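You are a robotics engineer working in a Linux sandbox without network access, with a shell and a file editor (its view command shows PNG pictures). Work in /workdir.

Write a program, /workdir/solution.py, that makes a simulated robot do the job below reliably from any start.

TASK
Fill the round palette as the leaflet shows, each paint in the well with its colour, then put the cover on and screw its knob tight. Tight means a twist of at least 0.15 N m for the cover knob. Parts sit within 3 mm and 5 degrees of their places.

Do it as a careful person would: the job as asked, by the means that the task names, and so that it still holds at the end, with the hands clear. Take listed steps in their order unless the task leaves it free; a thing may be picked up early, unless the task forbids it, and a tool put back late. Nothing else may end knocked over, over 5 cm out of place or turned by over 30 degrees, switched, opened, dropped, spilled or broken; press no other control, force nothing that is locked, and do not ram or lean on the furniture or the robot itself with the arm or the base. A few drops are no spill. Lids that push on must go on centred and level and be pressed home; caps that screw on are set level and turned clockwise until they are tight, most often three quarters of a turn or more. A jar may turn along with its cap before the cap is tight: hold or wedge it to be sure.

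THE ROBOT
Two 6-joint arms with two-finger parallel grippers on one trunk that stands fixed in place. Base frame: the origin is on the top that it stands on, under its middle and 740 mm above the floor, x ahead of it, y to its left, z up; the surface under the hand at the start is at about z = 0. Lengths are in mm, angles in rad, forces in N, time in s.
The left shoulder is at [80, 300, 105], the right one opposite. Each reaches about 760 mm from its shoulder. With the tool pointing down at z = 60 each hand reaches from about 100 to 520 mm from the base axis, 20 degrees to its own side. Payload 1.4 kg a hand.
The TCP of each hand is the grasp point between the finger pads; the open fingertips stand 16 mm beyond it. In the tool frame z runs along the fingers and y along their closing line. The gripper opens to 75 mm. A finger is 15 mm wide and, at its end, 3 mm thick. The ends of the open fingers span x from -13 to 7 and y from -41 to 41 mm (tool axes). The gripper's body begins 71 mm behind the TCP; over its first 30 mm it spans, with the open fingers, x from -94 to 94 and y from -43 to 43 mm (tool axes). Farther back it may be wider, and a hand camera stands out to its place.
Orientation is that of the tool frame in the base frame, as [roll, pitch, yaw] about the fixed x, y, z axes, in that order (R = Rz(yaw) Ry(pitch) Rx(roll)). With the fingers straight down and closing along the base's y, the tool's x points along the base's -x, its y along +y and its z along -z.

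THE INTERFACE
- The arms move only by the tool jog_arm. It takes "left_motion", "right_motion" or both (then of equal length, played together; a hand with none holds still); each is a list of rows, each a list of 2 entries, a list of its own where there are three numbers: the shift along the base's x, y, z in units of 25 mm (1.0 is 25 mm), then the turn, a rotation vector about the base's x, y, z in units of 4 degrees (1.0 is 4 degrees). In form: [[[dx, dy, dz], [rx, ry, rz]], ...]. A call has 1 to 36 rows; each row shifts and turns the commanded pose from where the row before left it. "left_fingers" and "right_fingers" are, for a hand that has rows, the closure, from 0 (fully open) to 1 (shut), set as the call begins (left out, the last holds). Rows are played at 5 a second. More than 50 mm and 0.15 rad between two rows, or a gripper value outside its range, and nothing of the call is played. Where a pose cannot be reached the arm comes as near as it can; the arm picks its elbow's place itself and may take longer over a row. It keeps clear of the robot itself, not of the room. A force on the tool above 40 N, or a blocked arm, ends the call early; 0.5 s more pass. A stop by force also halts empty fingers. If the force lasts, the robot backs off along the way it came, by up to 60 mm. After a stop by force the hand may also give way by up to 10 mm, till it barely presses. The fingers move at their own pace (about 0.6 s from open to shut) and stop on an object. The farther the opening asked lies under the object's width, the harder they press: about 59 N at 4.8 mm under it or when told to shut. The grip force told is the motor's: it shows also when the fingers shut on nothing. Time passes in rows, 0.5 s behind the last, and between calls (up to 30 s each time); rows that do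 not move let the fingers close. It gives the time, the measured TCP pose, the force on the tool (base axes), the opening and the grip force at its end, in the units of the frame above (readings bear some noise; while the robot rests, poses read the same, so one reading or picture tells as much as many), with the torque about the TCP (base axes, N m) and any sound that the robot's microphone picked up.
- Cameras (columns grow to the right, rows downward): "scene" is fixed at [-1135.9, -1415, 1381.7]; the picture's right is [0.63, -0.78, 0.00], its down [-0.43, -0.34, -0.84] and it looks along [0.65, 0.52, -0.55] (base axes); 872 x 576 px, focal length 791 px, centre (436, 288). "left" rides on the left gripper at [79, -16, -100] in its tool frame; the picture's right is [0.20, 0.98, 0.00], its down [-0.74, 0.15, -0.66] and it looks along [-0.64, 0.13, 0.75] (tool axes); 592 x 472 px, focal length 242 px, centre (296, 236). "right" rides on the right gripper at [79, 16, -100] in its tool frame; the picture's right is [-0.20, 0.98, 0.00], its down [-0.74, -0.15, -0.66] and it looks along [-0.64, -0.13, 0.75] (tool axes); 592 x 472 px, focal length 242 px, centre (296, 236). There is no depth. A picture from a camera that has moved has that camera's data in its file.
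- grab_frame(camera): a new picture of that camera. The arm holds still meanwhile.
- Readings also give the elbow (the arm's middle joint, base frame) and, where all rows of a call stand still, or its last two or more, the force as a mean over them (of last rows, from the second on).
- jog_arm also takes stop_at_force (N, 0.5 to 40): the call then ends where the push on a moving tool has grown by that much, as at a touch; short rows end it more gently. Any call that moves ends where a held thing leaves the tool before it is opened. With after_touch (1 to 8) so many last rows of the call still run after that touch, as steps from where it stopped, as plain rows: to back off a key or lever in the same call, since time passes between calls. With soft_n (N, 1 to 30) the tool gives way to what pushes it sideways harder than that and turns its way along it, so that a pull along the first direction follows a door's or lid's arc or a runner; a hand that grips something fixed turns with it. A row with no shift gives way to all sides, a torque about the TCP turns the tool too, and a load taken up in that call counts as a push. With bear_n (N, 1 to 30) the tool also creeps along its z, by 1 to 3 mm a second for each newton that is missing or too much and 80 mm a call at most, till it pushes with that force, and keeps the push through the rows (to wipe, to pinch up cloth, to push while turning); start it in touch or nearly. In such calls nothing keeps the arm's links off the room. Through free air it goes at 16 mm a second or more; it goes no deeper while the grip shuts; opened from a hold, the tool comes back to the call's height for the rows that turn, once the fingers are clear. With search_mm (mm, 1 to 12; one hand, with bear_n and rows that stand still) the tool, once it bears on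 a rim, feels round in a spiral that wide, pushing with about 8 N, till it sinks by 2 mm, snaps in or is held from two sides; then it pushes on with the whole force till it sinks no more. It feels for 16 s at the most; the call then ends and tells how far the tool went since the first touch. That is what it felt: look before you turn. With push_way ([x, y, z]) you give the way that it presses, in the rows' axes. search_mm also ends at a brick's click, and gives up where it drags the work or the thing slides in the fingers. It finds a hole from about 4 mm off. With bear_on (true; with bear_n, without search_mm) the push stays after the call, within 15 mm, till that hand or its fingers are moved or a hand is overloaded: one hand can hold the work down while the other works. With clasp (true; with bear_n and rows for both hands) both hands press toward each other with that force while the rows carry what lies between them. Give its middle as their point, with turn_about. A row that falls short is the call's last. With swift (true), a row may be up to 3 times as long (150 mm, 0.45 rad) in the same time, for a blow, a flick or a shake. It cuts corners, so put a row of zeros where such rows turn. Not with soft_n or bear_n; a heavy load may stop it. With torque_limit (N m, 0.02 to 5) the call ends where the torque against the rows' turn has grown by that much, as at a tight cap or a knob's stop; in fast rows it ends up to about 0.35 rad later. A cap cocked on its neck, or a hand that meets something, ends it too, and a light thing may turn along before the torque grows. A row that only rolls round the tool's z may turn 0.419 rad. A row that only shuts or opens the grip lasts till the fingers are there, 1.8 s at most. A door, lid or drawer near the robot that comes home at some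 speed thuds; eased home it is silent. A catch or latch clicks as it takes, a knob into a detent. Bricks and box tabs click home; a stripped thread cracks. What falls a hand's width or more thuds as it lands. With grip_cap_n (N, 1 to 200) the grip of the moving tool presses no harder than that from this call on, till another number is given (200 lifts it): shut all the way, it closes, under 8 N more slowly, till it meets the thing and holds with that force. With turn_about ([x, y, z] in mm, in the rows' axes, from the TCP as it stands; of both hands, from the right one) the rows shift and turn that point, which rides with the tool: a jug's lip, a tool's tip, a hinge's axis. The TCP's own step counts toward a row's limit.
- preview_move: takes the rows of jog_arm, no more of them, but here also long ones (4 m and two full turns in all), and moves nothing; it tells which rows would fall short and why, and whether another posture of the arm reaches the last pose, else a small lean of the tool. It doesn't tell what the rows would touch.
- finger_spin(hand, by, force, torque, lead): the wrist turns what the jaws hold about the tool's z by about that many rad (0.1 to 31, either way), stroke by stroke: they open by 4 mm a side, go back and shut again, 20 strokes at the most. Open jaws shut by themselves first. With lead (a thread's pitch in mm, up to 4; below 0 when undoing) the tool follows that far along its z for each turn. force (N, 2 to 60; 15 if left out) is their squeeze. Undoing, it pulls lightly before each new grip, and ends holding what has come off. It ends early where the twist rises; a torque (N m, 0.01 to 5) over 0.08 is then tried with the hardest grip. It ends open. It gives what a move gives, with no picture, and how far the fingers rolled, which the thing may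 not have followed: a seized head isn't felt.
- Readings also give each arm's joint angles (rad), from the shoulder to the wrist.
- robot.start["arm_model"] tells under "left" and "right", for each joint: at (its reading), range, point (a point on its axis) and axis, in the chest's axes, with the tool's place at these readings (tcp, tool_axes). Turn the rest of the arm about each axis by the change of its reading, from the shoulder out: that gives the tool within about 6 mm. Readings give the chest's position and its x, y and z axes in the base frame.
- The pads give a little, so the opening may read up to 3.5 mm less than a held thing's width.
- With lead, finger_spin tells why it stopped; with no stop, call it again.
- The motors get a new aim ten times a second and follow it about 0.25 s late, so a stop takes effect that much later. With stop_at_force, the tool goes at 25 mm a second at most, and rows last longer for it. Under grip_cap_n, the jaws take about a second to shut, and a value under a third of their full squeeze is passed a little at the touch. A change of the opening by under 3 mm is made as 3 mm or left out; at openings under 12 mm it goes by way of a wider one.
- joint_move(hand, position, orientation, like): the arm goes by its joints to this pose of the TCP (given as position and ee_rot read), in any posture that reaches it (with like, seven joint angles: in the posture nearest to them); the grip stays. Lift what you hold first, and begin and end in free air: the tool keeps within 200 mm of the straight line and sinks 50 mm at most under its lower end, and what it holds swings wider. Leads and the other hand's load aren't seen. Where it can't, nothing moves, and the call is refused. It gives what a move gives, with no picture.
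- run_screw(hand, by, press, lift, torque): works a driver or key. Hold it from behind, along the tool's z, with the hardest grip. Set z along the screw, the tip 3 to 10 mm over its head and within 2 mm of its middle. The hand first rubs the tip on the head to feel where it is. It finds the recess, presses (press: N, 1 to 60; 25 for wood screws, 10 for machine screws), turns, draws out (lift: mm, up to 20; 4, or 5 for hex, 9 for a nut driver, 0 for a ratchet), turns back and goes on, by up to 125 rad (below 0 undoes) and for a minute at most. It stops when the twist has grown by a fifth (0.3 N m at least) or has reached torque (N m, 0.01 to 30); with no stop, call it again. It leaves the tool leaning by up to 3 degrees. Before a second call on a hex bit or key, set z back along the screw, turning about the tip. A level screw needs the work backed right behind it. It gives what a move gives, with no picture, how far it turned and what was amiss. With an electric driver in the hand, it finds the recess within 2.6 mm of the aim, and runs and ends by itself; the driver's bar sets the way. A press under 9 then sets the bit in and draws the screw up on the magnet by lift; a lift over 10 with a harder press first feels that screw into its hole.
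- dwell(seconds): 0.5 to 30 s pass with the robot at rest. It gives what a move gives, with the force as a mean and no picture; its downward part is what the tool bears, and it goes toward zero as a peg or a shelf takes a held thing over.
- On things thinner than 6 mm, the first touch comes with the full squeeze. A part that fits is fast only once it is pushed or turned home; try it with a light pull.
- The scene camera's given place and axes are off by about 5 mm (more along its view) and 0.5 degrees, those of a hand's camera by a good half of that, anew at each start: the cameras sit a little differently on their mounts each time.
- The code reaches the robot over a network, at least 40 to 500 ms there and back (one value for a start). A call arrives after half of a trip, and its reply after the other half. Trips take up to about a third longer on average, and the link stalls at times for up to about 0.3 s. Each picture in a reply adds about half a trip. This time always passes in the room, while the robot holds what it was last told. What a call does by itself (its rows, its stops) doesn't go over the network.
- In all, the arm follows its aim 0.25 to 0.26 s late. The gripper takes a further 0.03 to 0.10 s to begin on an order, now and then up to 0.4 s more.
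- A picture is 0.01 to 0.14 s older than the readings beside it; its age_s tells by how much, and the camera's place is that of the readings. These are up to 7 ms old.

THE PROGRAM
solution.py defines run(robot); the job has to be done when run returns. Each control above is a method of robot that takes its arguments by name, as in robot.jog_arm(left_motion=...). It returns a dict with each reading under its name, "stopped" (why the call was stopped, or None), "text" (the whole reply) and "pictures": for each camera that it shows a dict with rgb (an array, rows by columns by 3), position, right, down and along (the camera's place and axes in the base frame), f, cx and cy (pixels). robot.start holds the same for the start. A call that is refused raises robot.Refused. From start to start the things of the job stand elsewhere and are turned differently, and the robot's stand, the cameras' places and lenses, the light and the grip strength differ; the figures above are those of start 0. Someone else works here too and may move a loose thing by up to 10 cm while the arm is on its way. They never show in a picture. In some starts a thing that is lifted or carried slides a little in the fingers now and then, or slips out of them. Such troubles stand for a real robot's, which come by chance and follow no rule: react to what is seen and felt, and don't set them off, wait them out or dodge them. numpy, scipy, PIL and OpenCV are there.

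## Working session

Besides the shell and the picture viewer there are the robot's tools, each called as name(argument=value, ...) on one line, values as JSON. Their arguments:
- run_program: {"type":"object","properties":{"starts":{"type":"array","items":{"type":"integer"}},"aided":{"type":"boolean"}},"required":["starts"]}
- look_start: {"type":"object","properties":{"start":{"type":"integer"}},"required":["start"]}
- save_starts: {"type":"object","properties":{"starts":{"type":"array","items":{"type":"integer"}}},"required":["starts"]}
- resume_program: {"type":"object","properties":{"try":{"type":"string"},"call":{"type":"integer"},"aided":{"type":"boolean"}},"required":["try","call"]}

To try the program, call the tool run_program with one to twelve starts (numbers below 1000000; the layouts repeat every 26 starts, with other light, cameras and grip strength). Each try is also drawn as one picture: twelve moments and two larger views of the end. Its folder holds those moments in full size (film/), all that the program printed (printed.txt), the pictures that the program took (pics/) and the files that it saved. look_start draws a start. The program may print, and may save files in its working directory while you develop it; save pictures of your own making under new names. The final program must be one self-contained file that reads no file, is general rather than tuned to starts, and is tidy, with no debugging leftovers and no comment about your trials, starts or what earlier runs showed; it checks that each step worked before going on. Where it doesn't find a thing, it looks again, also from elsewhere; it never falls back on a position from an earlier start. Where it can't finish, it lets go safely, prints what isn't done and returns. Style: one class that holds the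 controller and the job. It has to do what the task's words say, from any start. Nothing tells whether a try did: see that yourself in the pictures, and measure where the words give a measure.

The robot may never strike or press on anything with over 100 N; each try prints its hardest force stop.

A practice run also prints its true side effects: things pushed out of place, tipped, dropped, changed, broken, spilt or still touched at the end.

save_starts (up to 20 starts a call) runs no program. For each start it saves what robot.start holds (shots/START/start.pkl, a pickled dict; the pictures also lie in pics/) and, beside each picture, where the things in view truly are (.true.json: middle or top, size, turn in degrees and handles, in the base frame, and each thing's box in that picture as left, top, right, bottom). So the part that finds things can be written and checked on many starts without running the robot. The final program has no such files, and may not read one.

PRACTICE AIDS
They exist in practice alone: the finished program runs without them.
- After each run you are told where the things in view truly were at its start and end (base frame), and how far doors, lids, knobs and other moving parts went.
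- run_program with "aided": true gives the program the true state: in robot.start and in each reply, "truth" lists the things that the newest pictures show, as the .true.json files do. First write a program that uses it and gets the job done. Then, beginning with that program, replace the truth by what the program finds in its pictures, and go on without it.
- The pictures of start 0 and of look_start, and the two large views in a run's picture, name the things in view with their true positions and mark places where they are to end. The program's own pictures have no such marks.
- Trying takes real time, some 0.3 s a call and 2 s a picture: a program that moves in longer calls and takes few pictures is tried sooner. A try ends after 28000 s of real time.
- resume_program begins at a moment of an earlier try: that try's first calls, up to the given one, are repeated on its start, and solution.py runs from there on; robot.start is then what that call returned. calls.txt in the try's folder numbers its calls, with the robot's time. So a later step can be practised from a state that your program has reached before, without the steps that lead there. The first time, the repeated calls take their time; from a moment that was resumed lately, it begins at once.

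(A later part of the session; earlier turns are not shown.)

View /workdir/tmp/sc0.png

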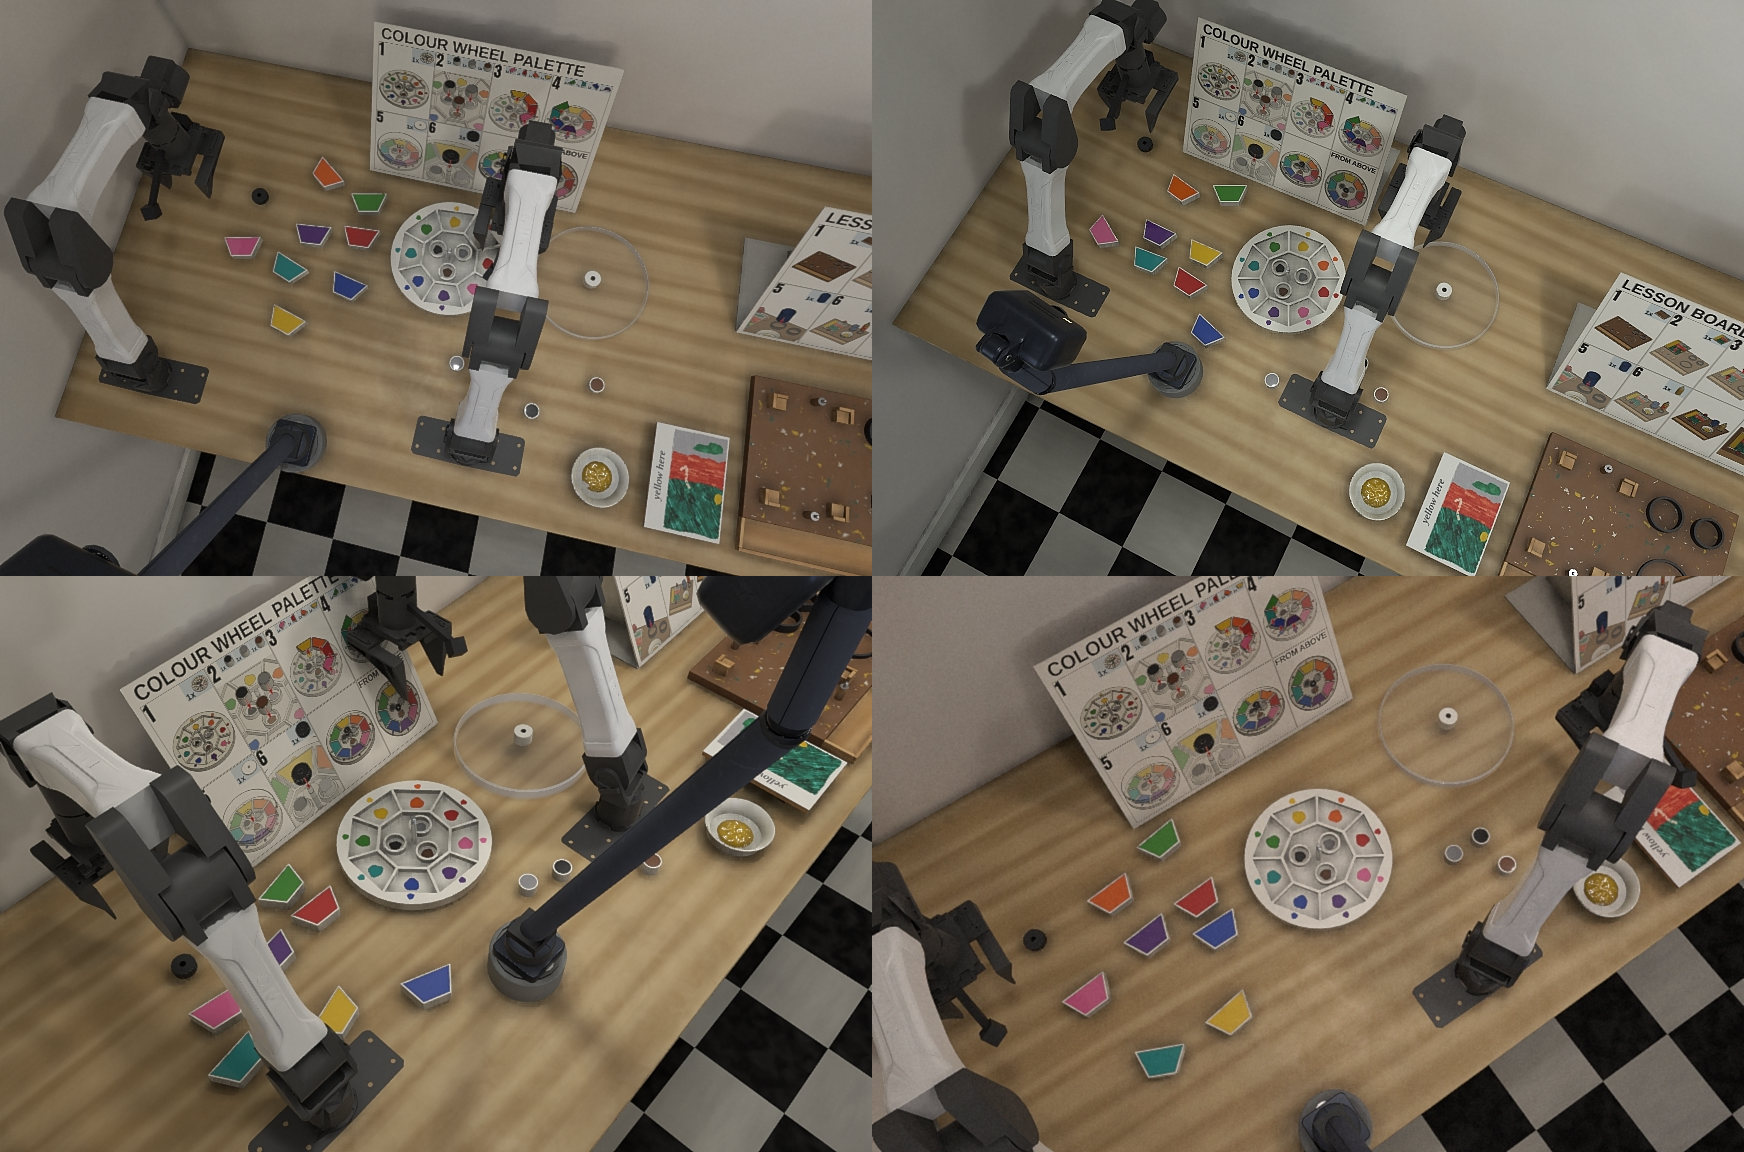

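View /workdir/tmp/sc1.png

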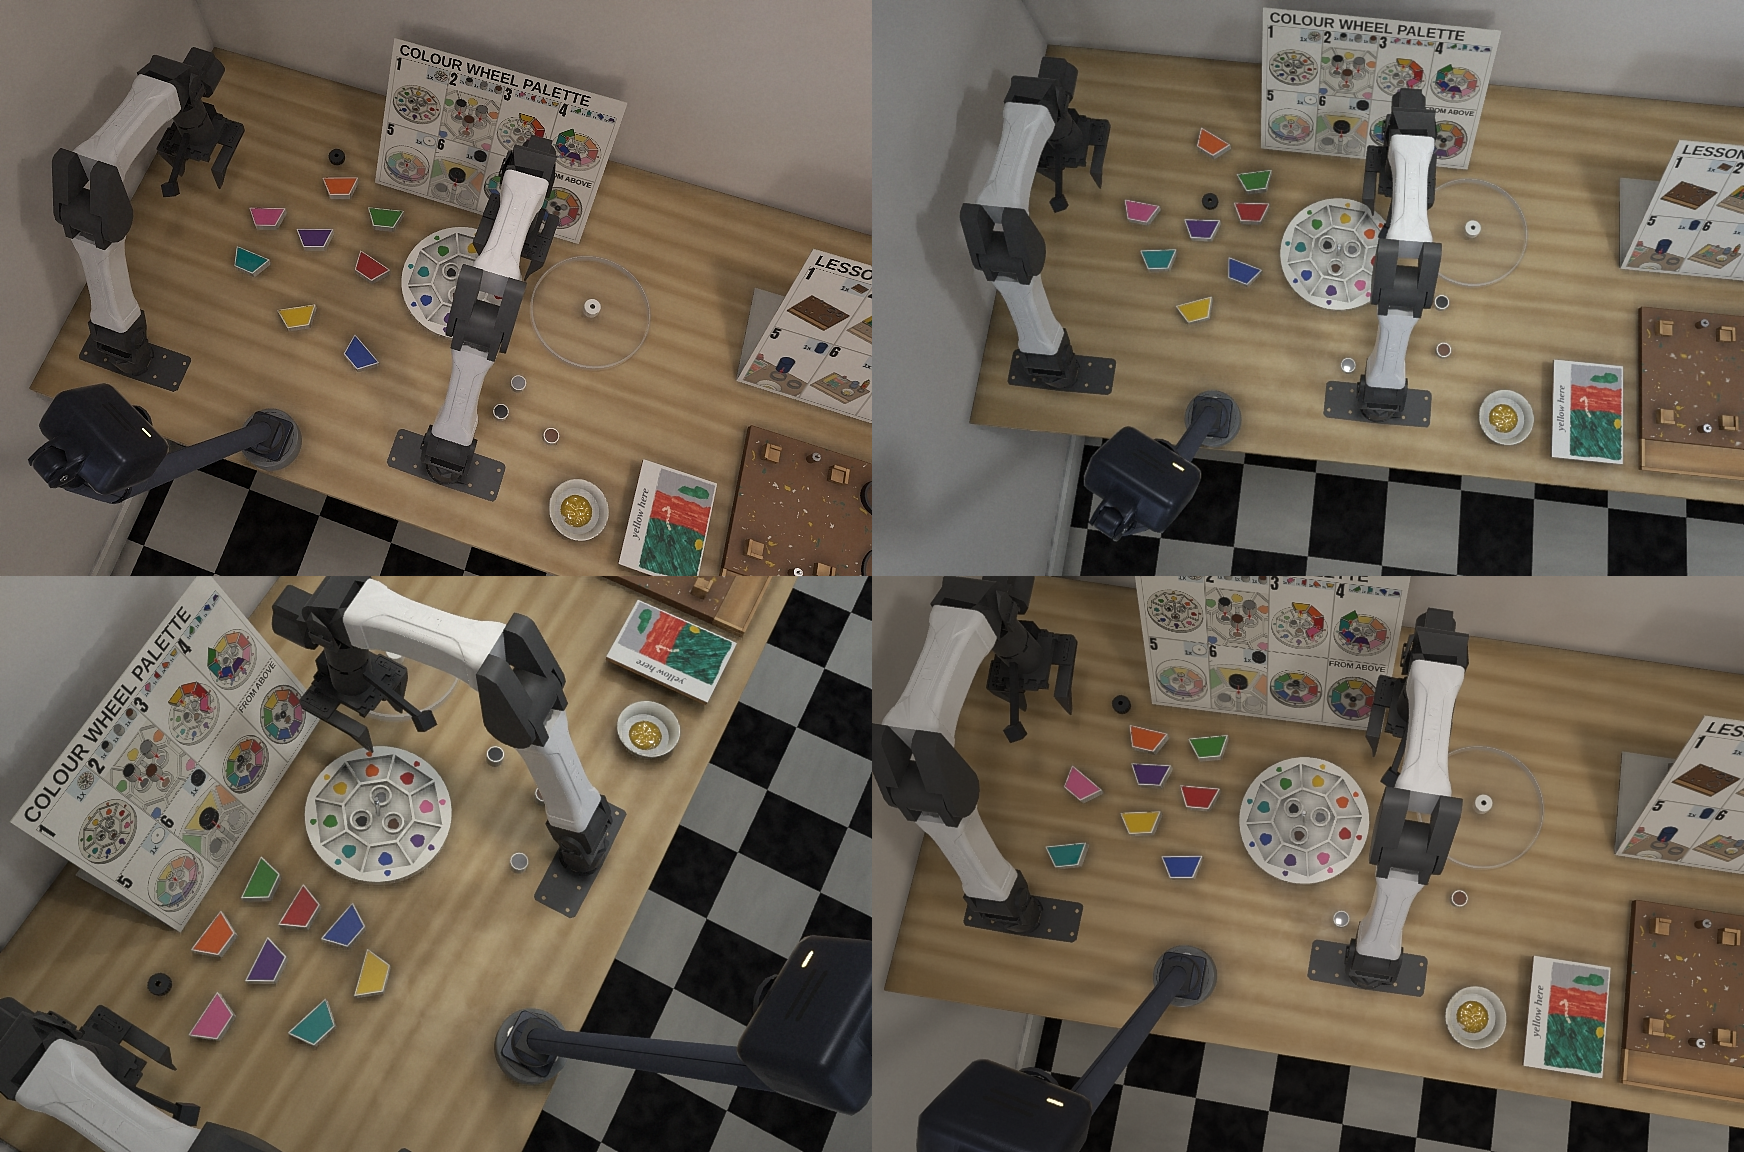

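View /workdir/tmp/sc2.png

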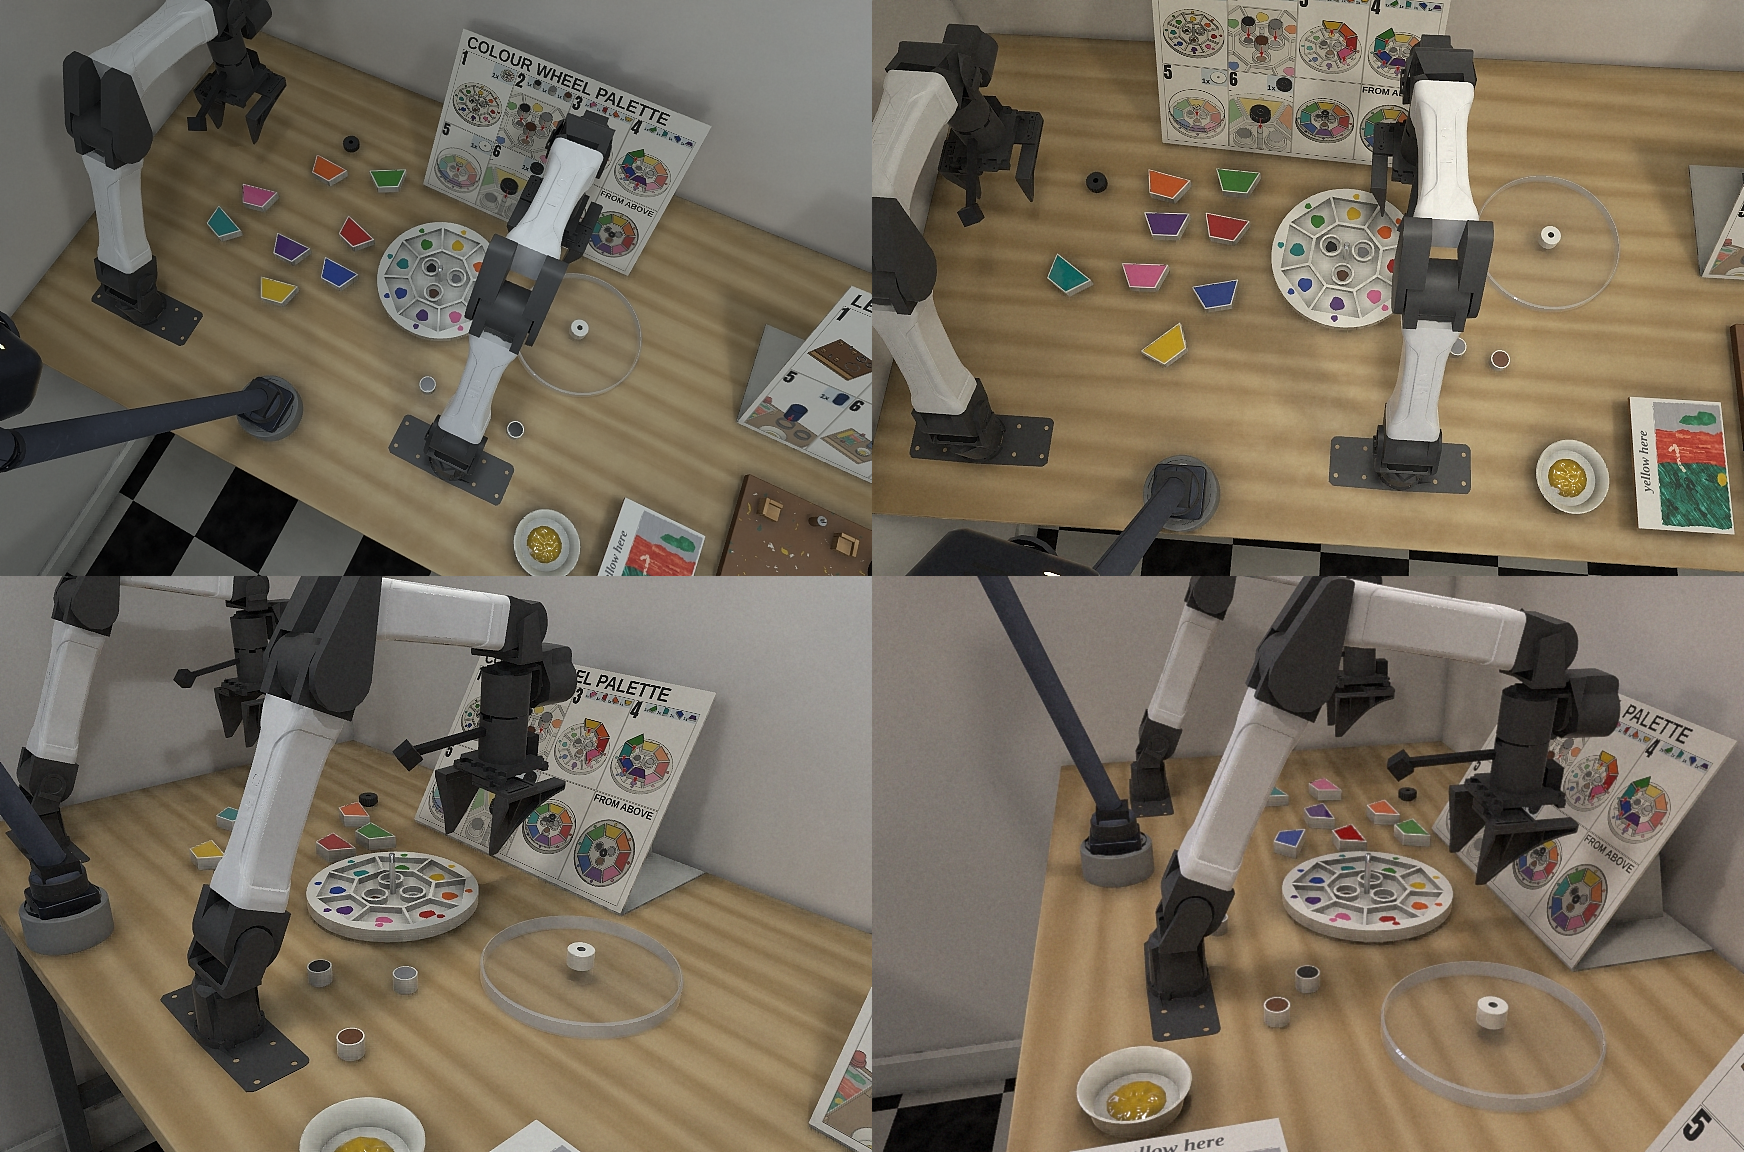

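```bash
cd /workdir; python3 -c "
from PIL import Image
a=Image.open('shots/8/pics/000_scene.png').crop((110,0,450,300)).resize((1020,900),Image.LANCZOS)
b=Image.open('shots/0/pics/000_right.png').rotate(180).resize((1184,944),Image.LANCZOS)
W=Image.new('RGB',(2204,944)); W.paste(a,(0,0)); W.paste(b,(1020,0)); W.save('tmp/a.png')
"
```

```text
(no output)
```

View /workdir/tmp/a.png

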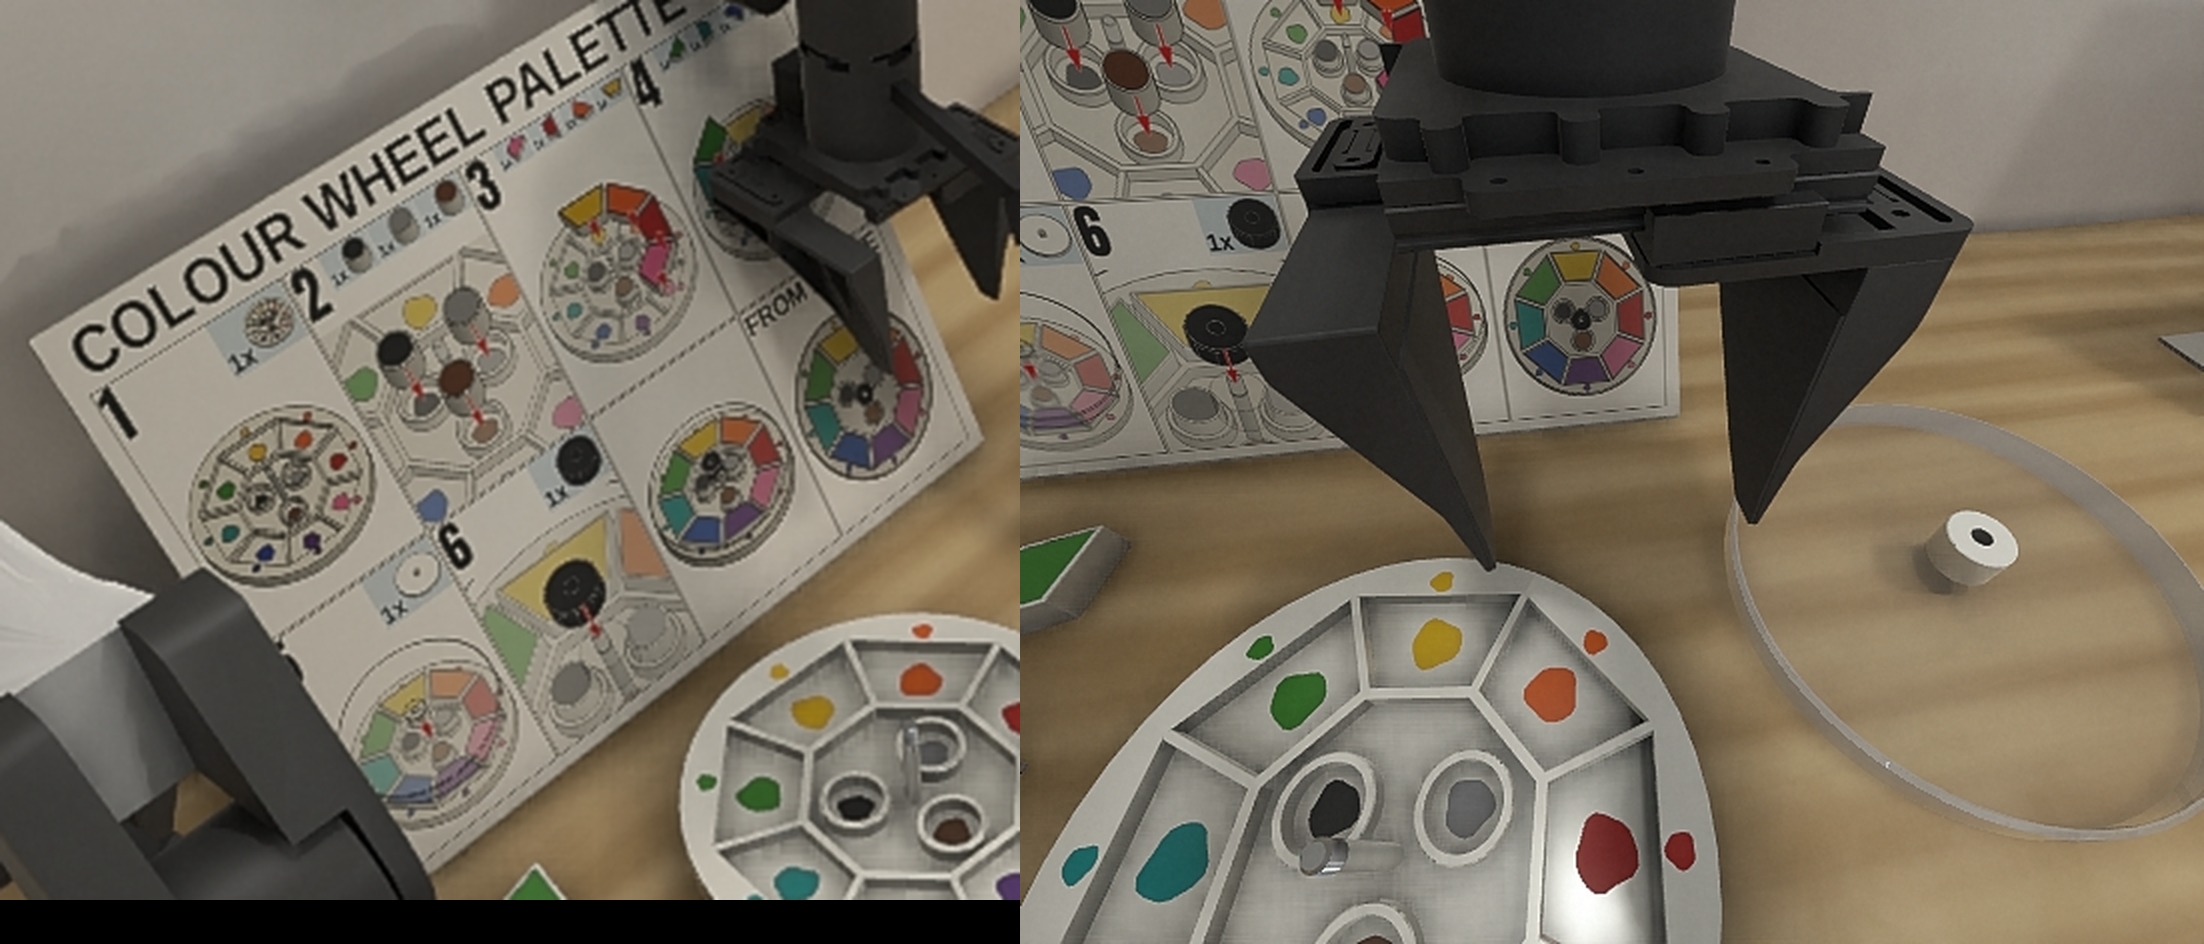

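```bash
cd /workdir; cat > solution.py <<'EOF'
import numpy as np, os, time, pickle
from scipy.spatial.transform import Rotation as Rot
LOG=[]
def Rof(r,h): return Rot.from_euler('xyz', r[h+'_ee_rot']).as_matrix()
def down(yaw=0,pitch=0,roll=0):
    return Rot.from_euler('z',yaw,degrees=True).as_matrix()@Rot.from_euler('y',-pitch,degrees=True).as_matrix()@Rot.from_euler('x',roll,degrees=True).as_matrix()@np.diag([-1.,1,-1])
def run(robot):
    print(os.getcwd(), os.listdir('.'), os.path.exists('/workdir/shots'))
    st=robot.start
    cmd={h:(np.array(st[h+'_position'],float),Rof(st,h)) for h in ('left','right')}
    def go(h,p,R,f=None,step=30,tail=0):
        p=np.array(p,float); p0,R0=cmd[h]
        rv=Rot.from_matrix(R@R0.T).as_rotvec()
        n=int(max(1,np.ceil(np.linalg.norm(p-p0)/step),np.ceil(np.linalg.norm(rv)/0.12)))
        rows=[[list((p-p0)/n/25),list(np.degrees(rv)/n/4)]]*n+[[[0,0,0],[0,0,0]]]*tail
        kw={h+'_motion':rows}
        if f is not None: kw[h+'_fingers']=f
        t=time.time()
        r=robot.jog_arm(**kw)
        cmd[h]=(p,R)
        print(h,n,'t',r['time'],'err',np.round(np.array(r[h+'_position'])-p,1),np.round(np.degrees(Rot.from_matrix(Rof(r,h)@R.T).as_rotvec()),2),r['stopped'],'F',r[h+'_contact_force'],'real %.1f'%(time.time()-t), list(r['pictures']))
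        return r
    def pic(h):
        t=time.time()
        r=robot.grab_frame(camera=h)
        print(' pic',r['time'],r.get(h+'_position'),'real %.1f'%(time.time()-t))
        LOG.append(r)
        return r
    r=go('right',[400,-295,160],down()); print(r['text'])
    r=pic('right'); print(r['text']); print(r.keys())
    for p,R in [([340,-200,160],down()),([340,-200,110],down()),([380,-200,110],down(0,-20)),([340,-200,110],down(50)),([340,-200,110],down(100)),([340,-200,110],down(-50)),([340,-200,110],down(-90)),([300,-200,90],down(0,0)),([400,-200,60],down(0,0)),([400,-200,100],down(0,0)),([400,-400,110],down(0,0)),([408,-466,70],down(0,0)),([260,-400,110],down(-20,0)),([230,-380,60],down(-20,0))]:
        go('right',p,R); pic('right')
    go('right',[300,-380,120],down(),f=1.0,tail=3); pic('right')
    go('right',[300,-380,120],down(),f=0.5,tail=3); pic('right')
    for i in range(8): go('right',[301+i,-380,120],down())
    for i in range(8): go('right',[307-i,-380,120],down())
    for i in range(6): go('right',[300,-379+i,120],down())
    for i in range(6): go('right',[300,-375-i,120],down())
    for i in range(8): go('right',[300,-380,119-i],down())
    for i in range(8): go('right',[300,-380,113+i],down())
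    for p,R in [([350,150,160],down(-30)),([350,80,110],down(-30)),([353,81,50],down(-27-90)),([353,81,50],down(-27+90)),([353,81,100],down(-27+90)),([440,195,60],down(0))]:
        go('left',p,R); pic('left')
    r=robot.preview_move(right_motion=[[[-6,2,-4],[0,0,0]]]); print(r['text']); print(r.keys())
    pic('scene')
    pickle.dump(LOG,open('log.pkl','wb'))
EOF
```

```text
(no output)
```

run_program(starts=[0], aided=true)

```text
start 0: the program crashed; ended at 1 s after 2 calls; force stops 0; side effects: none; picture: runs/003_start0/film.png
truly, at the start (base frame, mm): round palette middle [337.0, -202.0, 35.0], turned -99.0 degrees; blue paint pan middle [170.0, -81.0, 10.0], turned -1.0 degrees; red paint pan middle [376.0, -13.0, 10.0], turned -1.0 degrees; green paint pan middle [473.0, -15.0, 10.0], turned 12.0 degrees; yellow paint pan middle [216.0, 21.0, 10.0], turned 1.0 degrees; purple paint pan middle [289.0, -14.0, 10.0], turned -13.0 degrees; orange paint pan middle [470.0, 85.0, 10.0], turned -5.0 degrees; teal paint pan middle [245.0, 189.0, 10.0], turned -12.0 degrees; pink paint pan middle [353.0, 81.0, 10.0], turned -27.0 degrees; grey paint pot middle [210.0, -369.0, 10.0], turned -91.0 degrees; black paint pot middle [210.0, -429.0, 10.0], turned -61.0 degrees; brown paint pot middle [223.0, -505.0, 10.0], turned -103.0 degrees; palette cover middle [408.0, -466.0, 18.0], turned -92.0 degrees; cover knob middle [462.0, 195.0, 9.0], turned -96.0 degrees; palette leaflet middle [644.0, -154.0, 133.0], turned -92.0 degrees; saucer middle [57.0, -535.0, 14.0], turned -90.0 degrees
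truly, at the end (base frame, mm): round palette middle [337.0, -202.0, 35.0], turned -99.0 degrees; blue paint pan middle [170.0, -81.0, 10.0], turned -1.0 degrees; red paint pan middle [376.0, -13.0, 10.0], turned -1.0 degrees; green paint pan middle [473.0, -15.0, 10.0], turned 12.0 degrees; yellow paint pan middle [216.0, 21.0, 10.0], turned 1.0 degrees; purple paint pan middle [289.0, -14.0, 10.0], turned -13.0 degrees; orange paint pan middle [470.0, 85.0, 10.0], turned -5.0 degrees; teal paint pan middle [245.0, 189.0, 10.0], turned -12.0 degrees; pink paint pan middle [353.0, 81.0, 10.0], turned -27.0 degrees; grey paint pot middle [210.0, -369.0, 10.0], turned -91.0 degrees; black paint pot middle [210.0, -429.0, 10.0], turned -61.0 degrees; brown paint pot middle [223.0, -505.0, 10.0], turned -103.0 degrees; palette cover middle [408.0, -466.0, 18.0], turned -92.0 degrees; cover knob middle [462.0, 195.0, 9.0], turned -96.0 degrees; palette leaflet middle [644.0, -154.0, 133.0], turned -92.0 degrees; saucer middle [57.0, -535.0, 14.0], turned -90.0 degrees
/workdir/runs/003_start0 ['.link', 'solution.py', 'printed.txt', 'pics'] True
right 2 t 1.0 err [-0.2  0.7 -8.9] [ 0.49 -0.29  0.02] None F [0.8, 0.3, 0.8] real 0.2 []
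time: 1.0
left_position: [398.9, 294.8, 115.6]
left_ee_rot: [-3.129, -0.003, -3.138]
left_contact_force: [-0.7, -0.7, 0.6]
left_moment: [-0.01, 0.01, 0.03]
left_grip_width: 75.0
left_gripper_force: 0.0
left_joint angles: [0.009, 0.438, 0.0, 1.326, 1.381, 1.559, 0.012]
left_elbow: [192.1, 299.0, 343.9]
right_position: [399.8, -294.3, 151.1]
right_ee_rot: [3.133, 0.005, 3.142]
right_contact_force: [0.8, 0.3, 0.8]
right_moment: [0.01, -0.01, -0.01]
right_grip_width: 75.0
right_gripper_force: 0.2
right_joint angles: [0.01, 0.452, 0.0, 1.164, 1.52, 1.562, 0.01]
right_elbow: [194.9, -298.2, 343.0]
right hand out of reach, approached as far as the arm can: row 2 (row 2: joint 4 at its end (1 is at the shoulder); short by 8.0 mm and 0.0 rad)
right joints allow a turn about the tool's z of: [2.094, -2.094]
chest position: [0.0, 0.1, 104.9]
chest axes: [[1.0, 0.0, 0.0], [0.0, 1.0, 0.0], [0.0, 0.0, 1.0]]
Traceback (most recent call last):
  File "solution.py", line 30, in run
    r=pic('right'); print(r['text']); print(r.keys())
  File "solution.py", line 26, in pic
    print(' pic',r['time'],r.get(h+'_position'),'real %.1f'%(time.time()-t))
                 ~^^^^^^^^
KeyError: 'time'
```

```bash
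cd /workdir; python3 - <<'EOF'
s=open('solution.py').read()
s=s.replace("print(' pic',r['time'],r.get(h+'_position'),'real %.1f'%(time.time()-t))\n        LOG.append(r)","print(' pic','real %.1f'%(time.time()-t))\n        LOG.append((h,r,LAST[0]))")
s=s.replace("LOG=[]","LOG=[];LAST=[None]").replace("cmd[h]=(p,R)","cmd[h]=(p,R); LAST[0]=r").replace("[400,-295,160]","[400,-295,140]").replace("[340,-200,160]","[340,-200,145]").replace("[350,150,160]","[350,150,140]")
open('solution.py','w').write(s)
EOF
```

```text
(no output)
```

run_program(starts=[0], aided=true)

```text
start 0: the program ran to its end; ended at 81 s after 92 calls; force stops 0; side effects: none; picture: runs/004_start0/film.png
truly, at the start (base frame, mm): round palette middle [337.0, -202.0, 35.0], turned -99.0 degrees; blue paint pan middle [170.0, -81.0, 10.0], turned -1.0 degrees; red paint pan middle [376.0, -13.0, 10.0], turned -1.0 degrees; green paint pan middle [473.0, -15.0, 10.0], turned 12.0 degrees; yellow paint pan middle [216.0, 21.0, 10.0], turned 1.0 degrees; purple paint pan middle [289.0, -14.0, 10.0], turned -13.0 degrees; orange paint pan middle [470.0, 85.0, 10.0], turned -5.0 degrees; teal paint pan middle [245.0, 189.0, 10.0], turned -12.0 degrees; pink paint pan middle [353.0, 81.0, 10.0], turned -27.0 degrees; grey paint pot middle [210.0, -369.0, 10.0], turned -91.0 degrees; black paint pot middle [210.0, -429.0, 10.0], turned -61.0 degrees; brown paint pot middle [223.0, -505.0, 10.0], turned -103.0 degrees; palette cover middle [408.0, -466.0, 18.0], turned -92.0 degrees; cover knob middle [462.0, 195.0, 9.0], turned -96.0 degrees; palette leaflet middle [644.0, -154.0, 133.0], turned -92.0 degrees; saucer middle [57.0, -535.0, 14.0], turned -90.0 degrees
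truly, at the end (base frame, mm): round palette middle [258.0, -226.0, 35.0], turned -99.0 degrees; blue paint pan middle [170.0, -81.0, 10.0], turned -1.0 degrees; green paint pan middle [473.0, -15.0, 10.0], turned 12.0 degrees; yellow paint pan middle [216.0, 21.0, 10.0], turned 1.0 degrees; purple paint pan middle [289.0, -14.0, 10.0], turned -13.0 degrees; orange paint pan middle [470.0, 85.0, 10.0], turned -5.0 degrees; teal paint pan middle [245.0, 189.0, 10.0], turned -12.0 degrees; pink paint pan middle [353.0, 81.0, 10.0], turned -27.0 degrees; grey paint pot middle [210.0, -369.0, 10.0], turned -91.0 degrees; black paint pot middle [210.0, -429.0, 10.0], turned -61.0 degrees; brown paint pot middle [223.0, -505.0, 10.0], turned -103.0 degrees; palette cover middle [408.0, -466.0, 18.0], turned -92.0 degrees; cover knob middle [462.0, 195.0, 9.0], turned -96.0 degrees; saucer middle [57.0, -535.0, 14.0], turned -90.0 degrees; unfinished study middle [82.0, -680.0, 33.0], turned -90.0 degrees; palette leaflet middle [644.0, -154.0, 133.0], turned -92.0 degrees
53.2 err [-16.9  -0.6   0.1] [-0.38 -8.71 -0.12] None F [0.3, 0.8, -0.2] real 0.2 []
right 1 t 53.9 err [-16.9  -0.5   1. ] [-0.38 -8.71 -0.12] None F [1.3, -0.4, -0.3] real 0.2 []
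right 1 t 54.7 err [-17.1  -0.7   1.8] [-0.38 -8.71 -0.12] None F [0.2, 0.5, -0.2] real 0.2 []
right 1 t 55.4 err [-17.5  -0.6   2. ] [-0.38 -8.59 -0.12] None F [1.1, 0.1, 0.8] real 0.2 []
right 1 t 56.2 err [-17.6  -0.6   2.4] [-0.33 -8.59 -0.12] None F [1.4, 0.4, 0.1] real 0.2 []
right 1 t 56.9 err [-17.8  -0.5   1.7] [-0.33 -8.48 -0.11] None F [1.4, -0.7, 0.3] real 0.2 []
right 1 t 57.7 err [-18.3  -0.7   1.9] [-0.33 -8.42 -0.11] None F [1.0, 0.8, 2.5] real 0.2 []
right 1 t 58.5 err [-18.1  -0.3   1.9] [-0.33 -8.42 -0.11] None F [1.0, 0.0, 0.6] real 0.2 []
right 1 t 59.2 err [-18.2  -0.4   2. ] [-0.33 -8.48 -0.11] None F [1.2, -0.4, 1.1] real 0.2 []
right 1 t 60.0 err [-18.2  -0.3   1. ] [-0.33 -8.48 -0.11] None F [1.8, 0.6, 2.0] real 0.2 []
right 1 t 60.7 err [-18.2  -0.3   0. ] [-0.33 -8.48 -0.11] None F [1.2, 0.4, -0.5] real 0.2 []
right 1 t 61.5 err [-18.2  -0.3  -1. ] [-0.33 -8.48 -0.11] None F [0.3, 0.0, 0.2] real 0.2 []
right 1 t 62.2 err [-18.2  -0.3  -1.9] [-0.32 -8.42 -0.  ] None F [-1.2, 0.4, -1.4] real 0.2 []
right 1 t 63.0 err [-18.2  -0.4  -2.8] [-0.33 -8.48 -0.11] None F [0.0, -0.8, -0.7] real 0.3 []
right 1 t 63.7 err [-18.5  -0.2  -3.7] [-0.33 -8.42 -0.11] None F [-0.2, 0.3, -1.8] real 0.2 []
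right 1 t 64.5 err [-18.4  -0.4  -3.1] [-0.33 -8.42 -0.11] None F [-0.5, 0.6, -1.3] real 0.2 []
right 1 t 65.2 err [-18.6  -0.3  -3.1] [-0.33 -8.42 -0.11] None F [-0.3, -0.5, -1.5] real 0.2 []
left 6 t 67.0 err [-0.6 -0.9 -1.5] [-0.58  0.2   0.4 ] None F [-3.3, 1.8, -2.2] real 0.4 []
 pic real 0.3
left 3 t 68.2 err [-4.2  2.8  1.4] [-0.28  0.96 -0.28] None F [-3.6, 2.4, -1.8] real 0.3 []
 pic real 0.4
left 13 t 71.5 err [-1.9  1.3 -4.4] [0.63 1.26 0.71] None F [1.0, -1.1, -0.6] real 0.7 []
 pic real 0.4
left 27 t 77.6 err [-2.3  0.1 -3.6] [ 0.38  1.   -0.29] None F [-1.0, 1.2, -0.9] real 1.3 []
 pic real 0.5
left 2 t 78.6 err [-2.   0.5 -7.6] [ 0.2   0.9  -0.23] None F [-0.1, -0.8, -1.4] real 0.2 []
 pic real 0.3
left 10 t 81.2 err [-0.1 -1.1  2.1] [-0.2  -0.69  0.49] None F [-5.4, 1.3, -1.4] real 0.5 []
 pic real 0.3
right hand would fall short: row 1 (row 1: the arm would meet the robot's body; short by 95.0 mm and 0.0 rad; no clear posture reaches the last pose from here)
dict_keys(['stopped', 'text', 'right hand would fall short', 'truth', 'pictures'])
 pic real 0.4
```

```bash
cd /workdir/runs/004_start0; ls . pics | head -70 | tr '\n' ' '; cat printed.txt | cut -c1-200 | head -110; head -20 calls.txt | cut -c1-200
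```

```text
.: calls.txt film film.png log.pkl pics printed.txt solution.py  pics: 000_left.json 000_left.png 000_right.json 000_right.png 000_scene.json 000_scene.png 002_right.json 002_right.png 004_right.json 004_right.png 006_right.json 006_right.png 008_right.json 008_right.png 011_right.json 011_right.png 013_right.json 013_right.png 016_right.json 016_right.png 018_right.json 018_right.png 021_right.json 021_right.png 023_right.json 023_right.png 025_right.json 025_right.png 027_right.json 027_right.png 030_right.json 030_right.png 032_right.json 032_right.png 034_right.json 034_right.png 037_right.json 037_right.png 039_right.json 039_right.png 091_left.json 091_left.png 094_left.json 094_left.png 096_left.json 096_left.png 099_left.json 099_left.png 101_left.json 101_left.png 103_left.json 103_left.png 105_scene.json 105_scene.png /workdir/runs/004_start0 ['.link', 'solution.py', 'printed.txt', 'pics'] True
right 1 t 0.8 err [-0.2  1.  -3.1] [0.49 0.4  0.02] None F [-3.9, 0.1, -2.0] real 0.2 []
time: 0.8
left_position: [398.9, 294.8, 115.6]
left_ee_rot: [-3.129, -0.003, -3.138]
left_contact_force: [-0.6, -0.7, 0.7]
left_moment: [-0.01, 0.01, 0.03]
left_grip_width: 75.0
left_gripper_force: 0.0
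left_joint angles: [0.009, 0.438, 0.0, 1.326, 1.381, 1.559, 0.012]
left_elbow: [192.1, 299.0, 343.9]
right_position: [399.8, -294.0, 136.9]
right_ee_rot: [3.133, -0.007, 3.142]
right_contact_force: [-3.9, 0.1, -2.0]
right_moment: [0.01, -0.05, 0.0]
right_grip_width: 75.0
right_gripper_force: 0.2
right_joint angles: [0.012, 0.454, 0.0, 1.222, 1.473, 1.562, 0.012]
right_elbow: [195.9, -298.2, 342.0]
right joints allow a turn about the tool's z of: [2.094, -2.094]
chest position: [0.0, 0.1, 104.9]
chest axes: [[1.0, 0.0, 0.0], [0.0, 1.0, 0.0], [0.0, 0.0, 1.0]]
 pic real 0.4
taken
dict_keys(['stopped', 'text', 'taken', 'truth', 'pictures'])
right 4 t 2.2 err [ 0.3  0.9 -1.8] [0.38 1.2  0.2 ] None F [3.2, 0.2, 1.1] real 0.5 []
 pic real 0.3
right 2 t 3.2 err [ 0.1  1.  -1.9] [0.38 1.09 0.2 ] None F [3.1, 0.4, 1.9] real 0.2 []
 pic real 0.3
right 3 t 4.3 err [-19.    0.4  -0.3] [-0.36 -9.69  0.19] None F [-4.4, -0.6, -1.2] real 0.2 []
 pic real 0.3
right 8 t 6.5 err [-17.3  -2.7  -1.6] [ 5.99 -4.98 -0.8 ] None F [3.8, 1.5, 2.1] real 0.5 []
 pic real 0.4
right 8 t 8.7 err [-12.9  -0.9  -1.6] [ 8.13  1.07 -0.58] None F [1.2, -0.2, -0.4] real 0.6 []
 pic real 0.3
right 22 t 13.8 err [-15.1   4.1  -1.7] [-6.36 -5.79  0.43] None F [-0.1, -0.3, -0.1] real 1.2 []
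 pic real 0.6
right 6 t 15.7 err [-15.1   1.8  -1.9] [-8.82 -0.12  0.42] None F [-0.1, -0.4, 0.3] real 0.4 []
 pic real 0.3
right 14 t 19.2 err [-18.   -1.7  -0.8] [-0.77 -8.42 -0.77] None F [-0.9, -0.7, -0.8] real 0.7 []
 pic real 0.5
right 4 t 20.6 err [-21.8  -1.6   1.6] [-0.77 -8.48 -0.02] None F [-4.1, -0.4, -0.9] real 1.6 []
 pic real 0.4
right 2 t 21.7 err [-19.   -0.7  -6.5] [-0.9  -8.19 -0.15] None F [1.1, 0.5, -0.5] real 0.2 []
 pic real 0.3
right 7 t 23.7 err [-18.6  -0.6   0.2] [-0.74 -9.22 -0.26] None F [-3.9, 1.7, -0.5] real 0.4 []
 pic real 0.3
right 3 t 24.9 err [-23.    1.9   0.9] [-0.34 -8.08 -0.34] None F [-3.5, 2.7, -1.1] real 0.3 []
 pic real 0.4
right 6 t 27.0 err [-15.7   0.8  -0.7] [-2.81 -8.79  0.62] None F [1.5, -0.4, 1.1] real 0.4 []
 pic real 0.4
right 3 t 28.2 err [-17.4  -0.2   1.3] [-2.32 -8.18  0.24] None F [0.5, -1.6, 0.0] real 0.3 []
 pic real 0.3
right 4 t 30.2 err [-19.8  -1.4  -0.2] [-0.44 -8.88 -0.81] None F [-1.8, 0.3, -1.2] real 0.4 []
 pic real 0.4
right 1 t 31.9 err [-19.3  -1.8  -0.4] [-0.53 -8.82 -0.53] None F [-1.5, 0.5, -1.4] real 0.3 []
 pic real 0.3
right 1 t 32.7 err [-19.2  -1.7  -0.6] [-0.41 -8.71 -0.41] None F [-1.4, 0.7, -1.0] real 0.2 []
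right 1 t 33.5 err [-19.   -1.8   0.3] [-0.52 -8.76 -0.36] None F [-1.5, 0.4, -1.7] real 0.2 []
right 1 t 34.2 err [-19.1  -1.7   0.2] [-0.39 -8.71 -0.23] None F [-1.7, -0.3, -1.8] real 0.2 []
right 1 t 35.0 err [-19.4  -1.5   0.2] [-0.39 -8.71 -0.23] None F [-1.3, 0.4, -0.5] real 0.2 []
right 1 t 35.7 err [-20.   -1.4   0.1] [-0.38 -8.71 -0.12] None F [-2.5, 0.6, -0.3] real 0.2 []
right 1 t 36.5 err [-19.7  -1.2  -0.2] [-0.38 -8.59 -0.12] None F [-1.1, 0.2, -0.8] real 0.2 []
right 1 t 37.2 err [-20.1  -1.4  -0.3] [-0.38 -8.59 -0.12] None F [-1.9, -1.4, -0.5] real 0.2 []
right 1 t 38.1 err [-19.8  -1.8  -0.4] [-0.33 -8.59 -0.12] None F [1.6, -0.3, 0.6] real 0.2 []
right 1 t 38.8 err [-18.8  -1.5  -0.4] [-0.37 -8.59  0.01] None F [0.0, 0.0, 0.1] real 0.2 []
right 1 t 39.6 err [-17.9  -1.6  -0.4] [-0.37 -8.59  0.01] None F [-0.3, 0.0, -1.3] real 0.2 []
right 1 t 40.3 err [-17.   -1.9  -0.3] [-0.37 -8.59  0.01] None F [2.0, 0.0, 0.1] real 0.2 []
right 1 t 41.1 err [-16.   -1.9  -0.3] [-0.37 -8.59  0.01] None F [2.1, -0.5, 0.7] real 0.2 []
right 1 t 41.9 err [-15.8  -1.6   0.6] [-0.37 -8.71  0.01] None F [2.0, -0.3, 1.0] real 0.3 []
right 1 t 42.6 err [-15.9  -1.4  -0.1] [-0.37 -8.71  0.01] None F [1.4, -0.7, 0.5] real 0.2 []
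right 1 t 43.4 err [-15.6  -2.1   0.4] [-0.39 -8.82 -0.23] None F [3.1, -0.1, 2.0] real 0.2 []
right 1 t 44.1 err [-15.1  -1.8   0.5] [-0.39 -8.88 -0.23] None F [2.2, -0.7, 0.7] real 0.2 []
right 1 t 44.9 err [-15.4  -1.6   0.5] [-0.43 -8.77  0.  ] None F [1.3, 0.9, 1.5] real 0.2 []
right 1 t 45.6 err [-15.5  -2.6   0.4] [-0.43 -8.77  0.  ] None F [2.3, -0.4, 0.9] real 0.2 []
right 1 t 46.4 err [-15.4  -3.    0.3] [-0.43 -8.77  0.06] None F [1.4, -1.7, 0.5] real 0.2 []
right 1 t 47.1 err [-15.3  -3.6   0.4] [-0.43 -8.77  0.06] None F [2.0, -1.5, 0.5] real 0.2 []
right 1 t 47.9 err [-15.9  -2.9  -0.1] [-0.37 -8.71  0.06] None F [1.4, -1.0, 1.6] real 0.2 []
right 1 t 48.6 err [-16.   -3.5   0. ] [-0.31 -8.71  0.07] None F [-1.1, -1.5, 0.1] real 0.2 []
right 1 t 49.4 err [-16.   -2.6  -0.1] [-0.31 -8.71  0.07] None F [1.6, -2.1, 0.8] real 0.2 []
right 1 t 50.1 err [-16.   -2.3   0. ] [-0.32 -8.71 -0.  ] None F [1.9, -0.1, -0.1] real 0.2 []
right 1 t 50.9 err [-16.2  -1.7   0. ] [-0.33 -8.71 -0.17] None F [1.4, 0.6, 0.5] real 0.2 []
right 1 t 51.7 err [-16.2  -0.9  -0.1] [-0.33 -8.71 -0.17] None F [0.9, -0.4, 0.3] real 0.2 []
right 1 t 52.4 err [-16.2  -0.1  -0.1] [-0.33 -8.71 -0.17] None F [1.0, 0.2, -0.1] real 0.2 []
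right 1 t 53.2 err [-16.9  -0.6   0.1] [-0.38 -8.71 -0.12] None F [0.3, 0.8, -0.2] real 0.2 []
right 1 t 53.9 err [-16.9  -0.5   1. ] [-0.38 -8.71 -0.12] None F [1.3, -0.4, -0.3] real 0.2 []
right 1 t 54.7 err [-17.1  -0.7   1.8] [-0.38 -8.71 -0.12] None F [0.2, 0.5, -0.2] real 0.2 []
right 1 t 55.4 err [-17.5  -0.6   2. ] [-0.38 -8.59 -0.12] None F [1.1, 0.1, 0.8] real 0.2 []
right 1 t 56.2 err [-17.6  -0.6   2.4] [-0.33 -8.59 -0.12] None F [1.4, 0.4, 0.1] real 0.2 []
right 1 t 56.9 err [-17.8  -0.5   1.7] [-0.33 -8.48 -0.11] None F [1.4, -0.7, 0.3] real 0.2 []
right 1 t 57.7 err [-18.3  -0.7   1.9] [-0.33 -8.42 -0.11] None F [1.0, 0.8, 2.5] real 0.2 []
right 1 t 58.5 err [-18.1  -0.3   1.9] [-0.33 -8.42 -0.11] None F [1.0, 0.0, 0.6] real 0.2 []
right 1 t 59.2 err [-18.2  -0.4   2. ] [-0.33 -8.48 -0.11] None F [1.2, -0.4, 1.1] real 0.2 []
right 1 t 60.0 err [-18.2  -0.3   1. ] [-0.33 -8.48 -0.11] None F [1.8, 0.6, 2.0] real 0.2 []
right 1 t 60.7 err [-18.2  -0.3   0. ] [-0.33 -8.48 -0.11] None F [1.2, 0.4, -0.5] real 0.2 []
right 1 t 61.5 err [-18.2  -0.3  -1. ] [-0.33 -8.48 -0.11] None F [0.3, 0.0, 0.2] real 0.2 []
right 1 t 62.2 err [-18.2  -0.3  -1.9] [-0.32 -8.42 -0.  ] None F [-1.2, 0.4, -1.4] real 0.2 []
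right 1 t 63.0 err [-18.2  -0.4  -2.8] [-0.33 -8.48 -0.11] None F [0.0, -0.8, -0.7] real 0.3 []
right 1 t 63.7 err [-18.5  -0.2  -3.7] [-0.33 -8.42 -0.11] None F [-0.2, 0.3, -1.8] real 0.2 []
right 1 t 64.5 err [-18.4  -0.4  -3.1] [-0.33 -8.42 -0.11] None F [-0.5, 0.6, -1.3] real 0.2 []
right 1 t 65.2 err [-18.6  -0.3  -3.1] [-0.33 -8.42 -0.11] None F [-0.3, -0.5, -1.5] real 0.2 []
left 6 t 67.0 err [-0.6 -0.9 -1.5] [-0.58  0.2   0.4 ] None F [-3.3, 1.8, -2.2] real 0.4 []
 pic real 0.3
left 3 t 68.2 err [-4.2  2.8  1.4] [-0.28  0.96 -0.28] None F [-3.6, 2.4, -1.8] real 0.3 []
 pic real 0.4
left 13 t 71.5 err [-1.9  1.3 -4.4] [0.63 1.26 0.71] None F [1.0, -1.1, -0.6] real 0.7 []
 pic real 0.4
left 27 t 77.6 err [-2.3  0.1 -3.6] [ 0.38  1.   -0.29] None F [-1.0, 1.2, -0.9] real 1.3 []
 pic real 0.5
left 2 t 78.6 err [-2.   0.5 -7.6] [ 0.2   0.9  -0.23] None F [-0.1, -0.8, -1.4] real 0.2 []
1 0.8 s jog_arm
2 0.8 s grab_frame
3 2.2 s jog_arm
4 2.2 s grab_frame
5 3.2 s jog_arm
6 3.3 s grab_frame
7 4.3 s jog_arm
8 4.3 s grab_frame
9 6.5 s jog_arm
10 6.5 s grab_frame
11 8.7 s jog_arm
12 8.8 s grab_frame
13 13.8 s jog_arm
14 13.8 s grab_frame
15 15.7 s jog_arm
16 15.7 s grab_frame
17 19.2 s jog_arm
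18 19.3 s grab_frame
19 20.6 s jog_arm
20 20.7 s grab_frame
```

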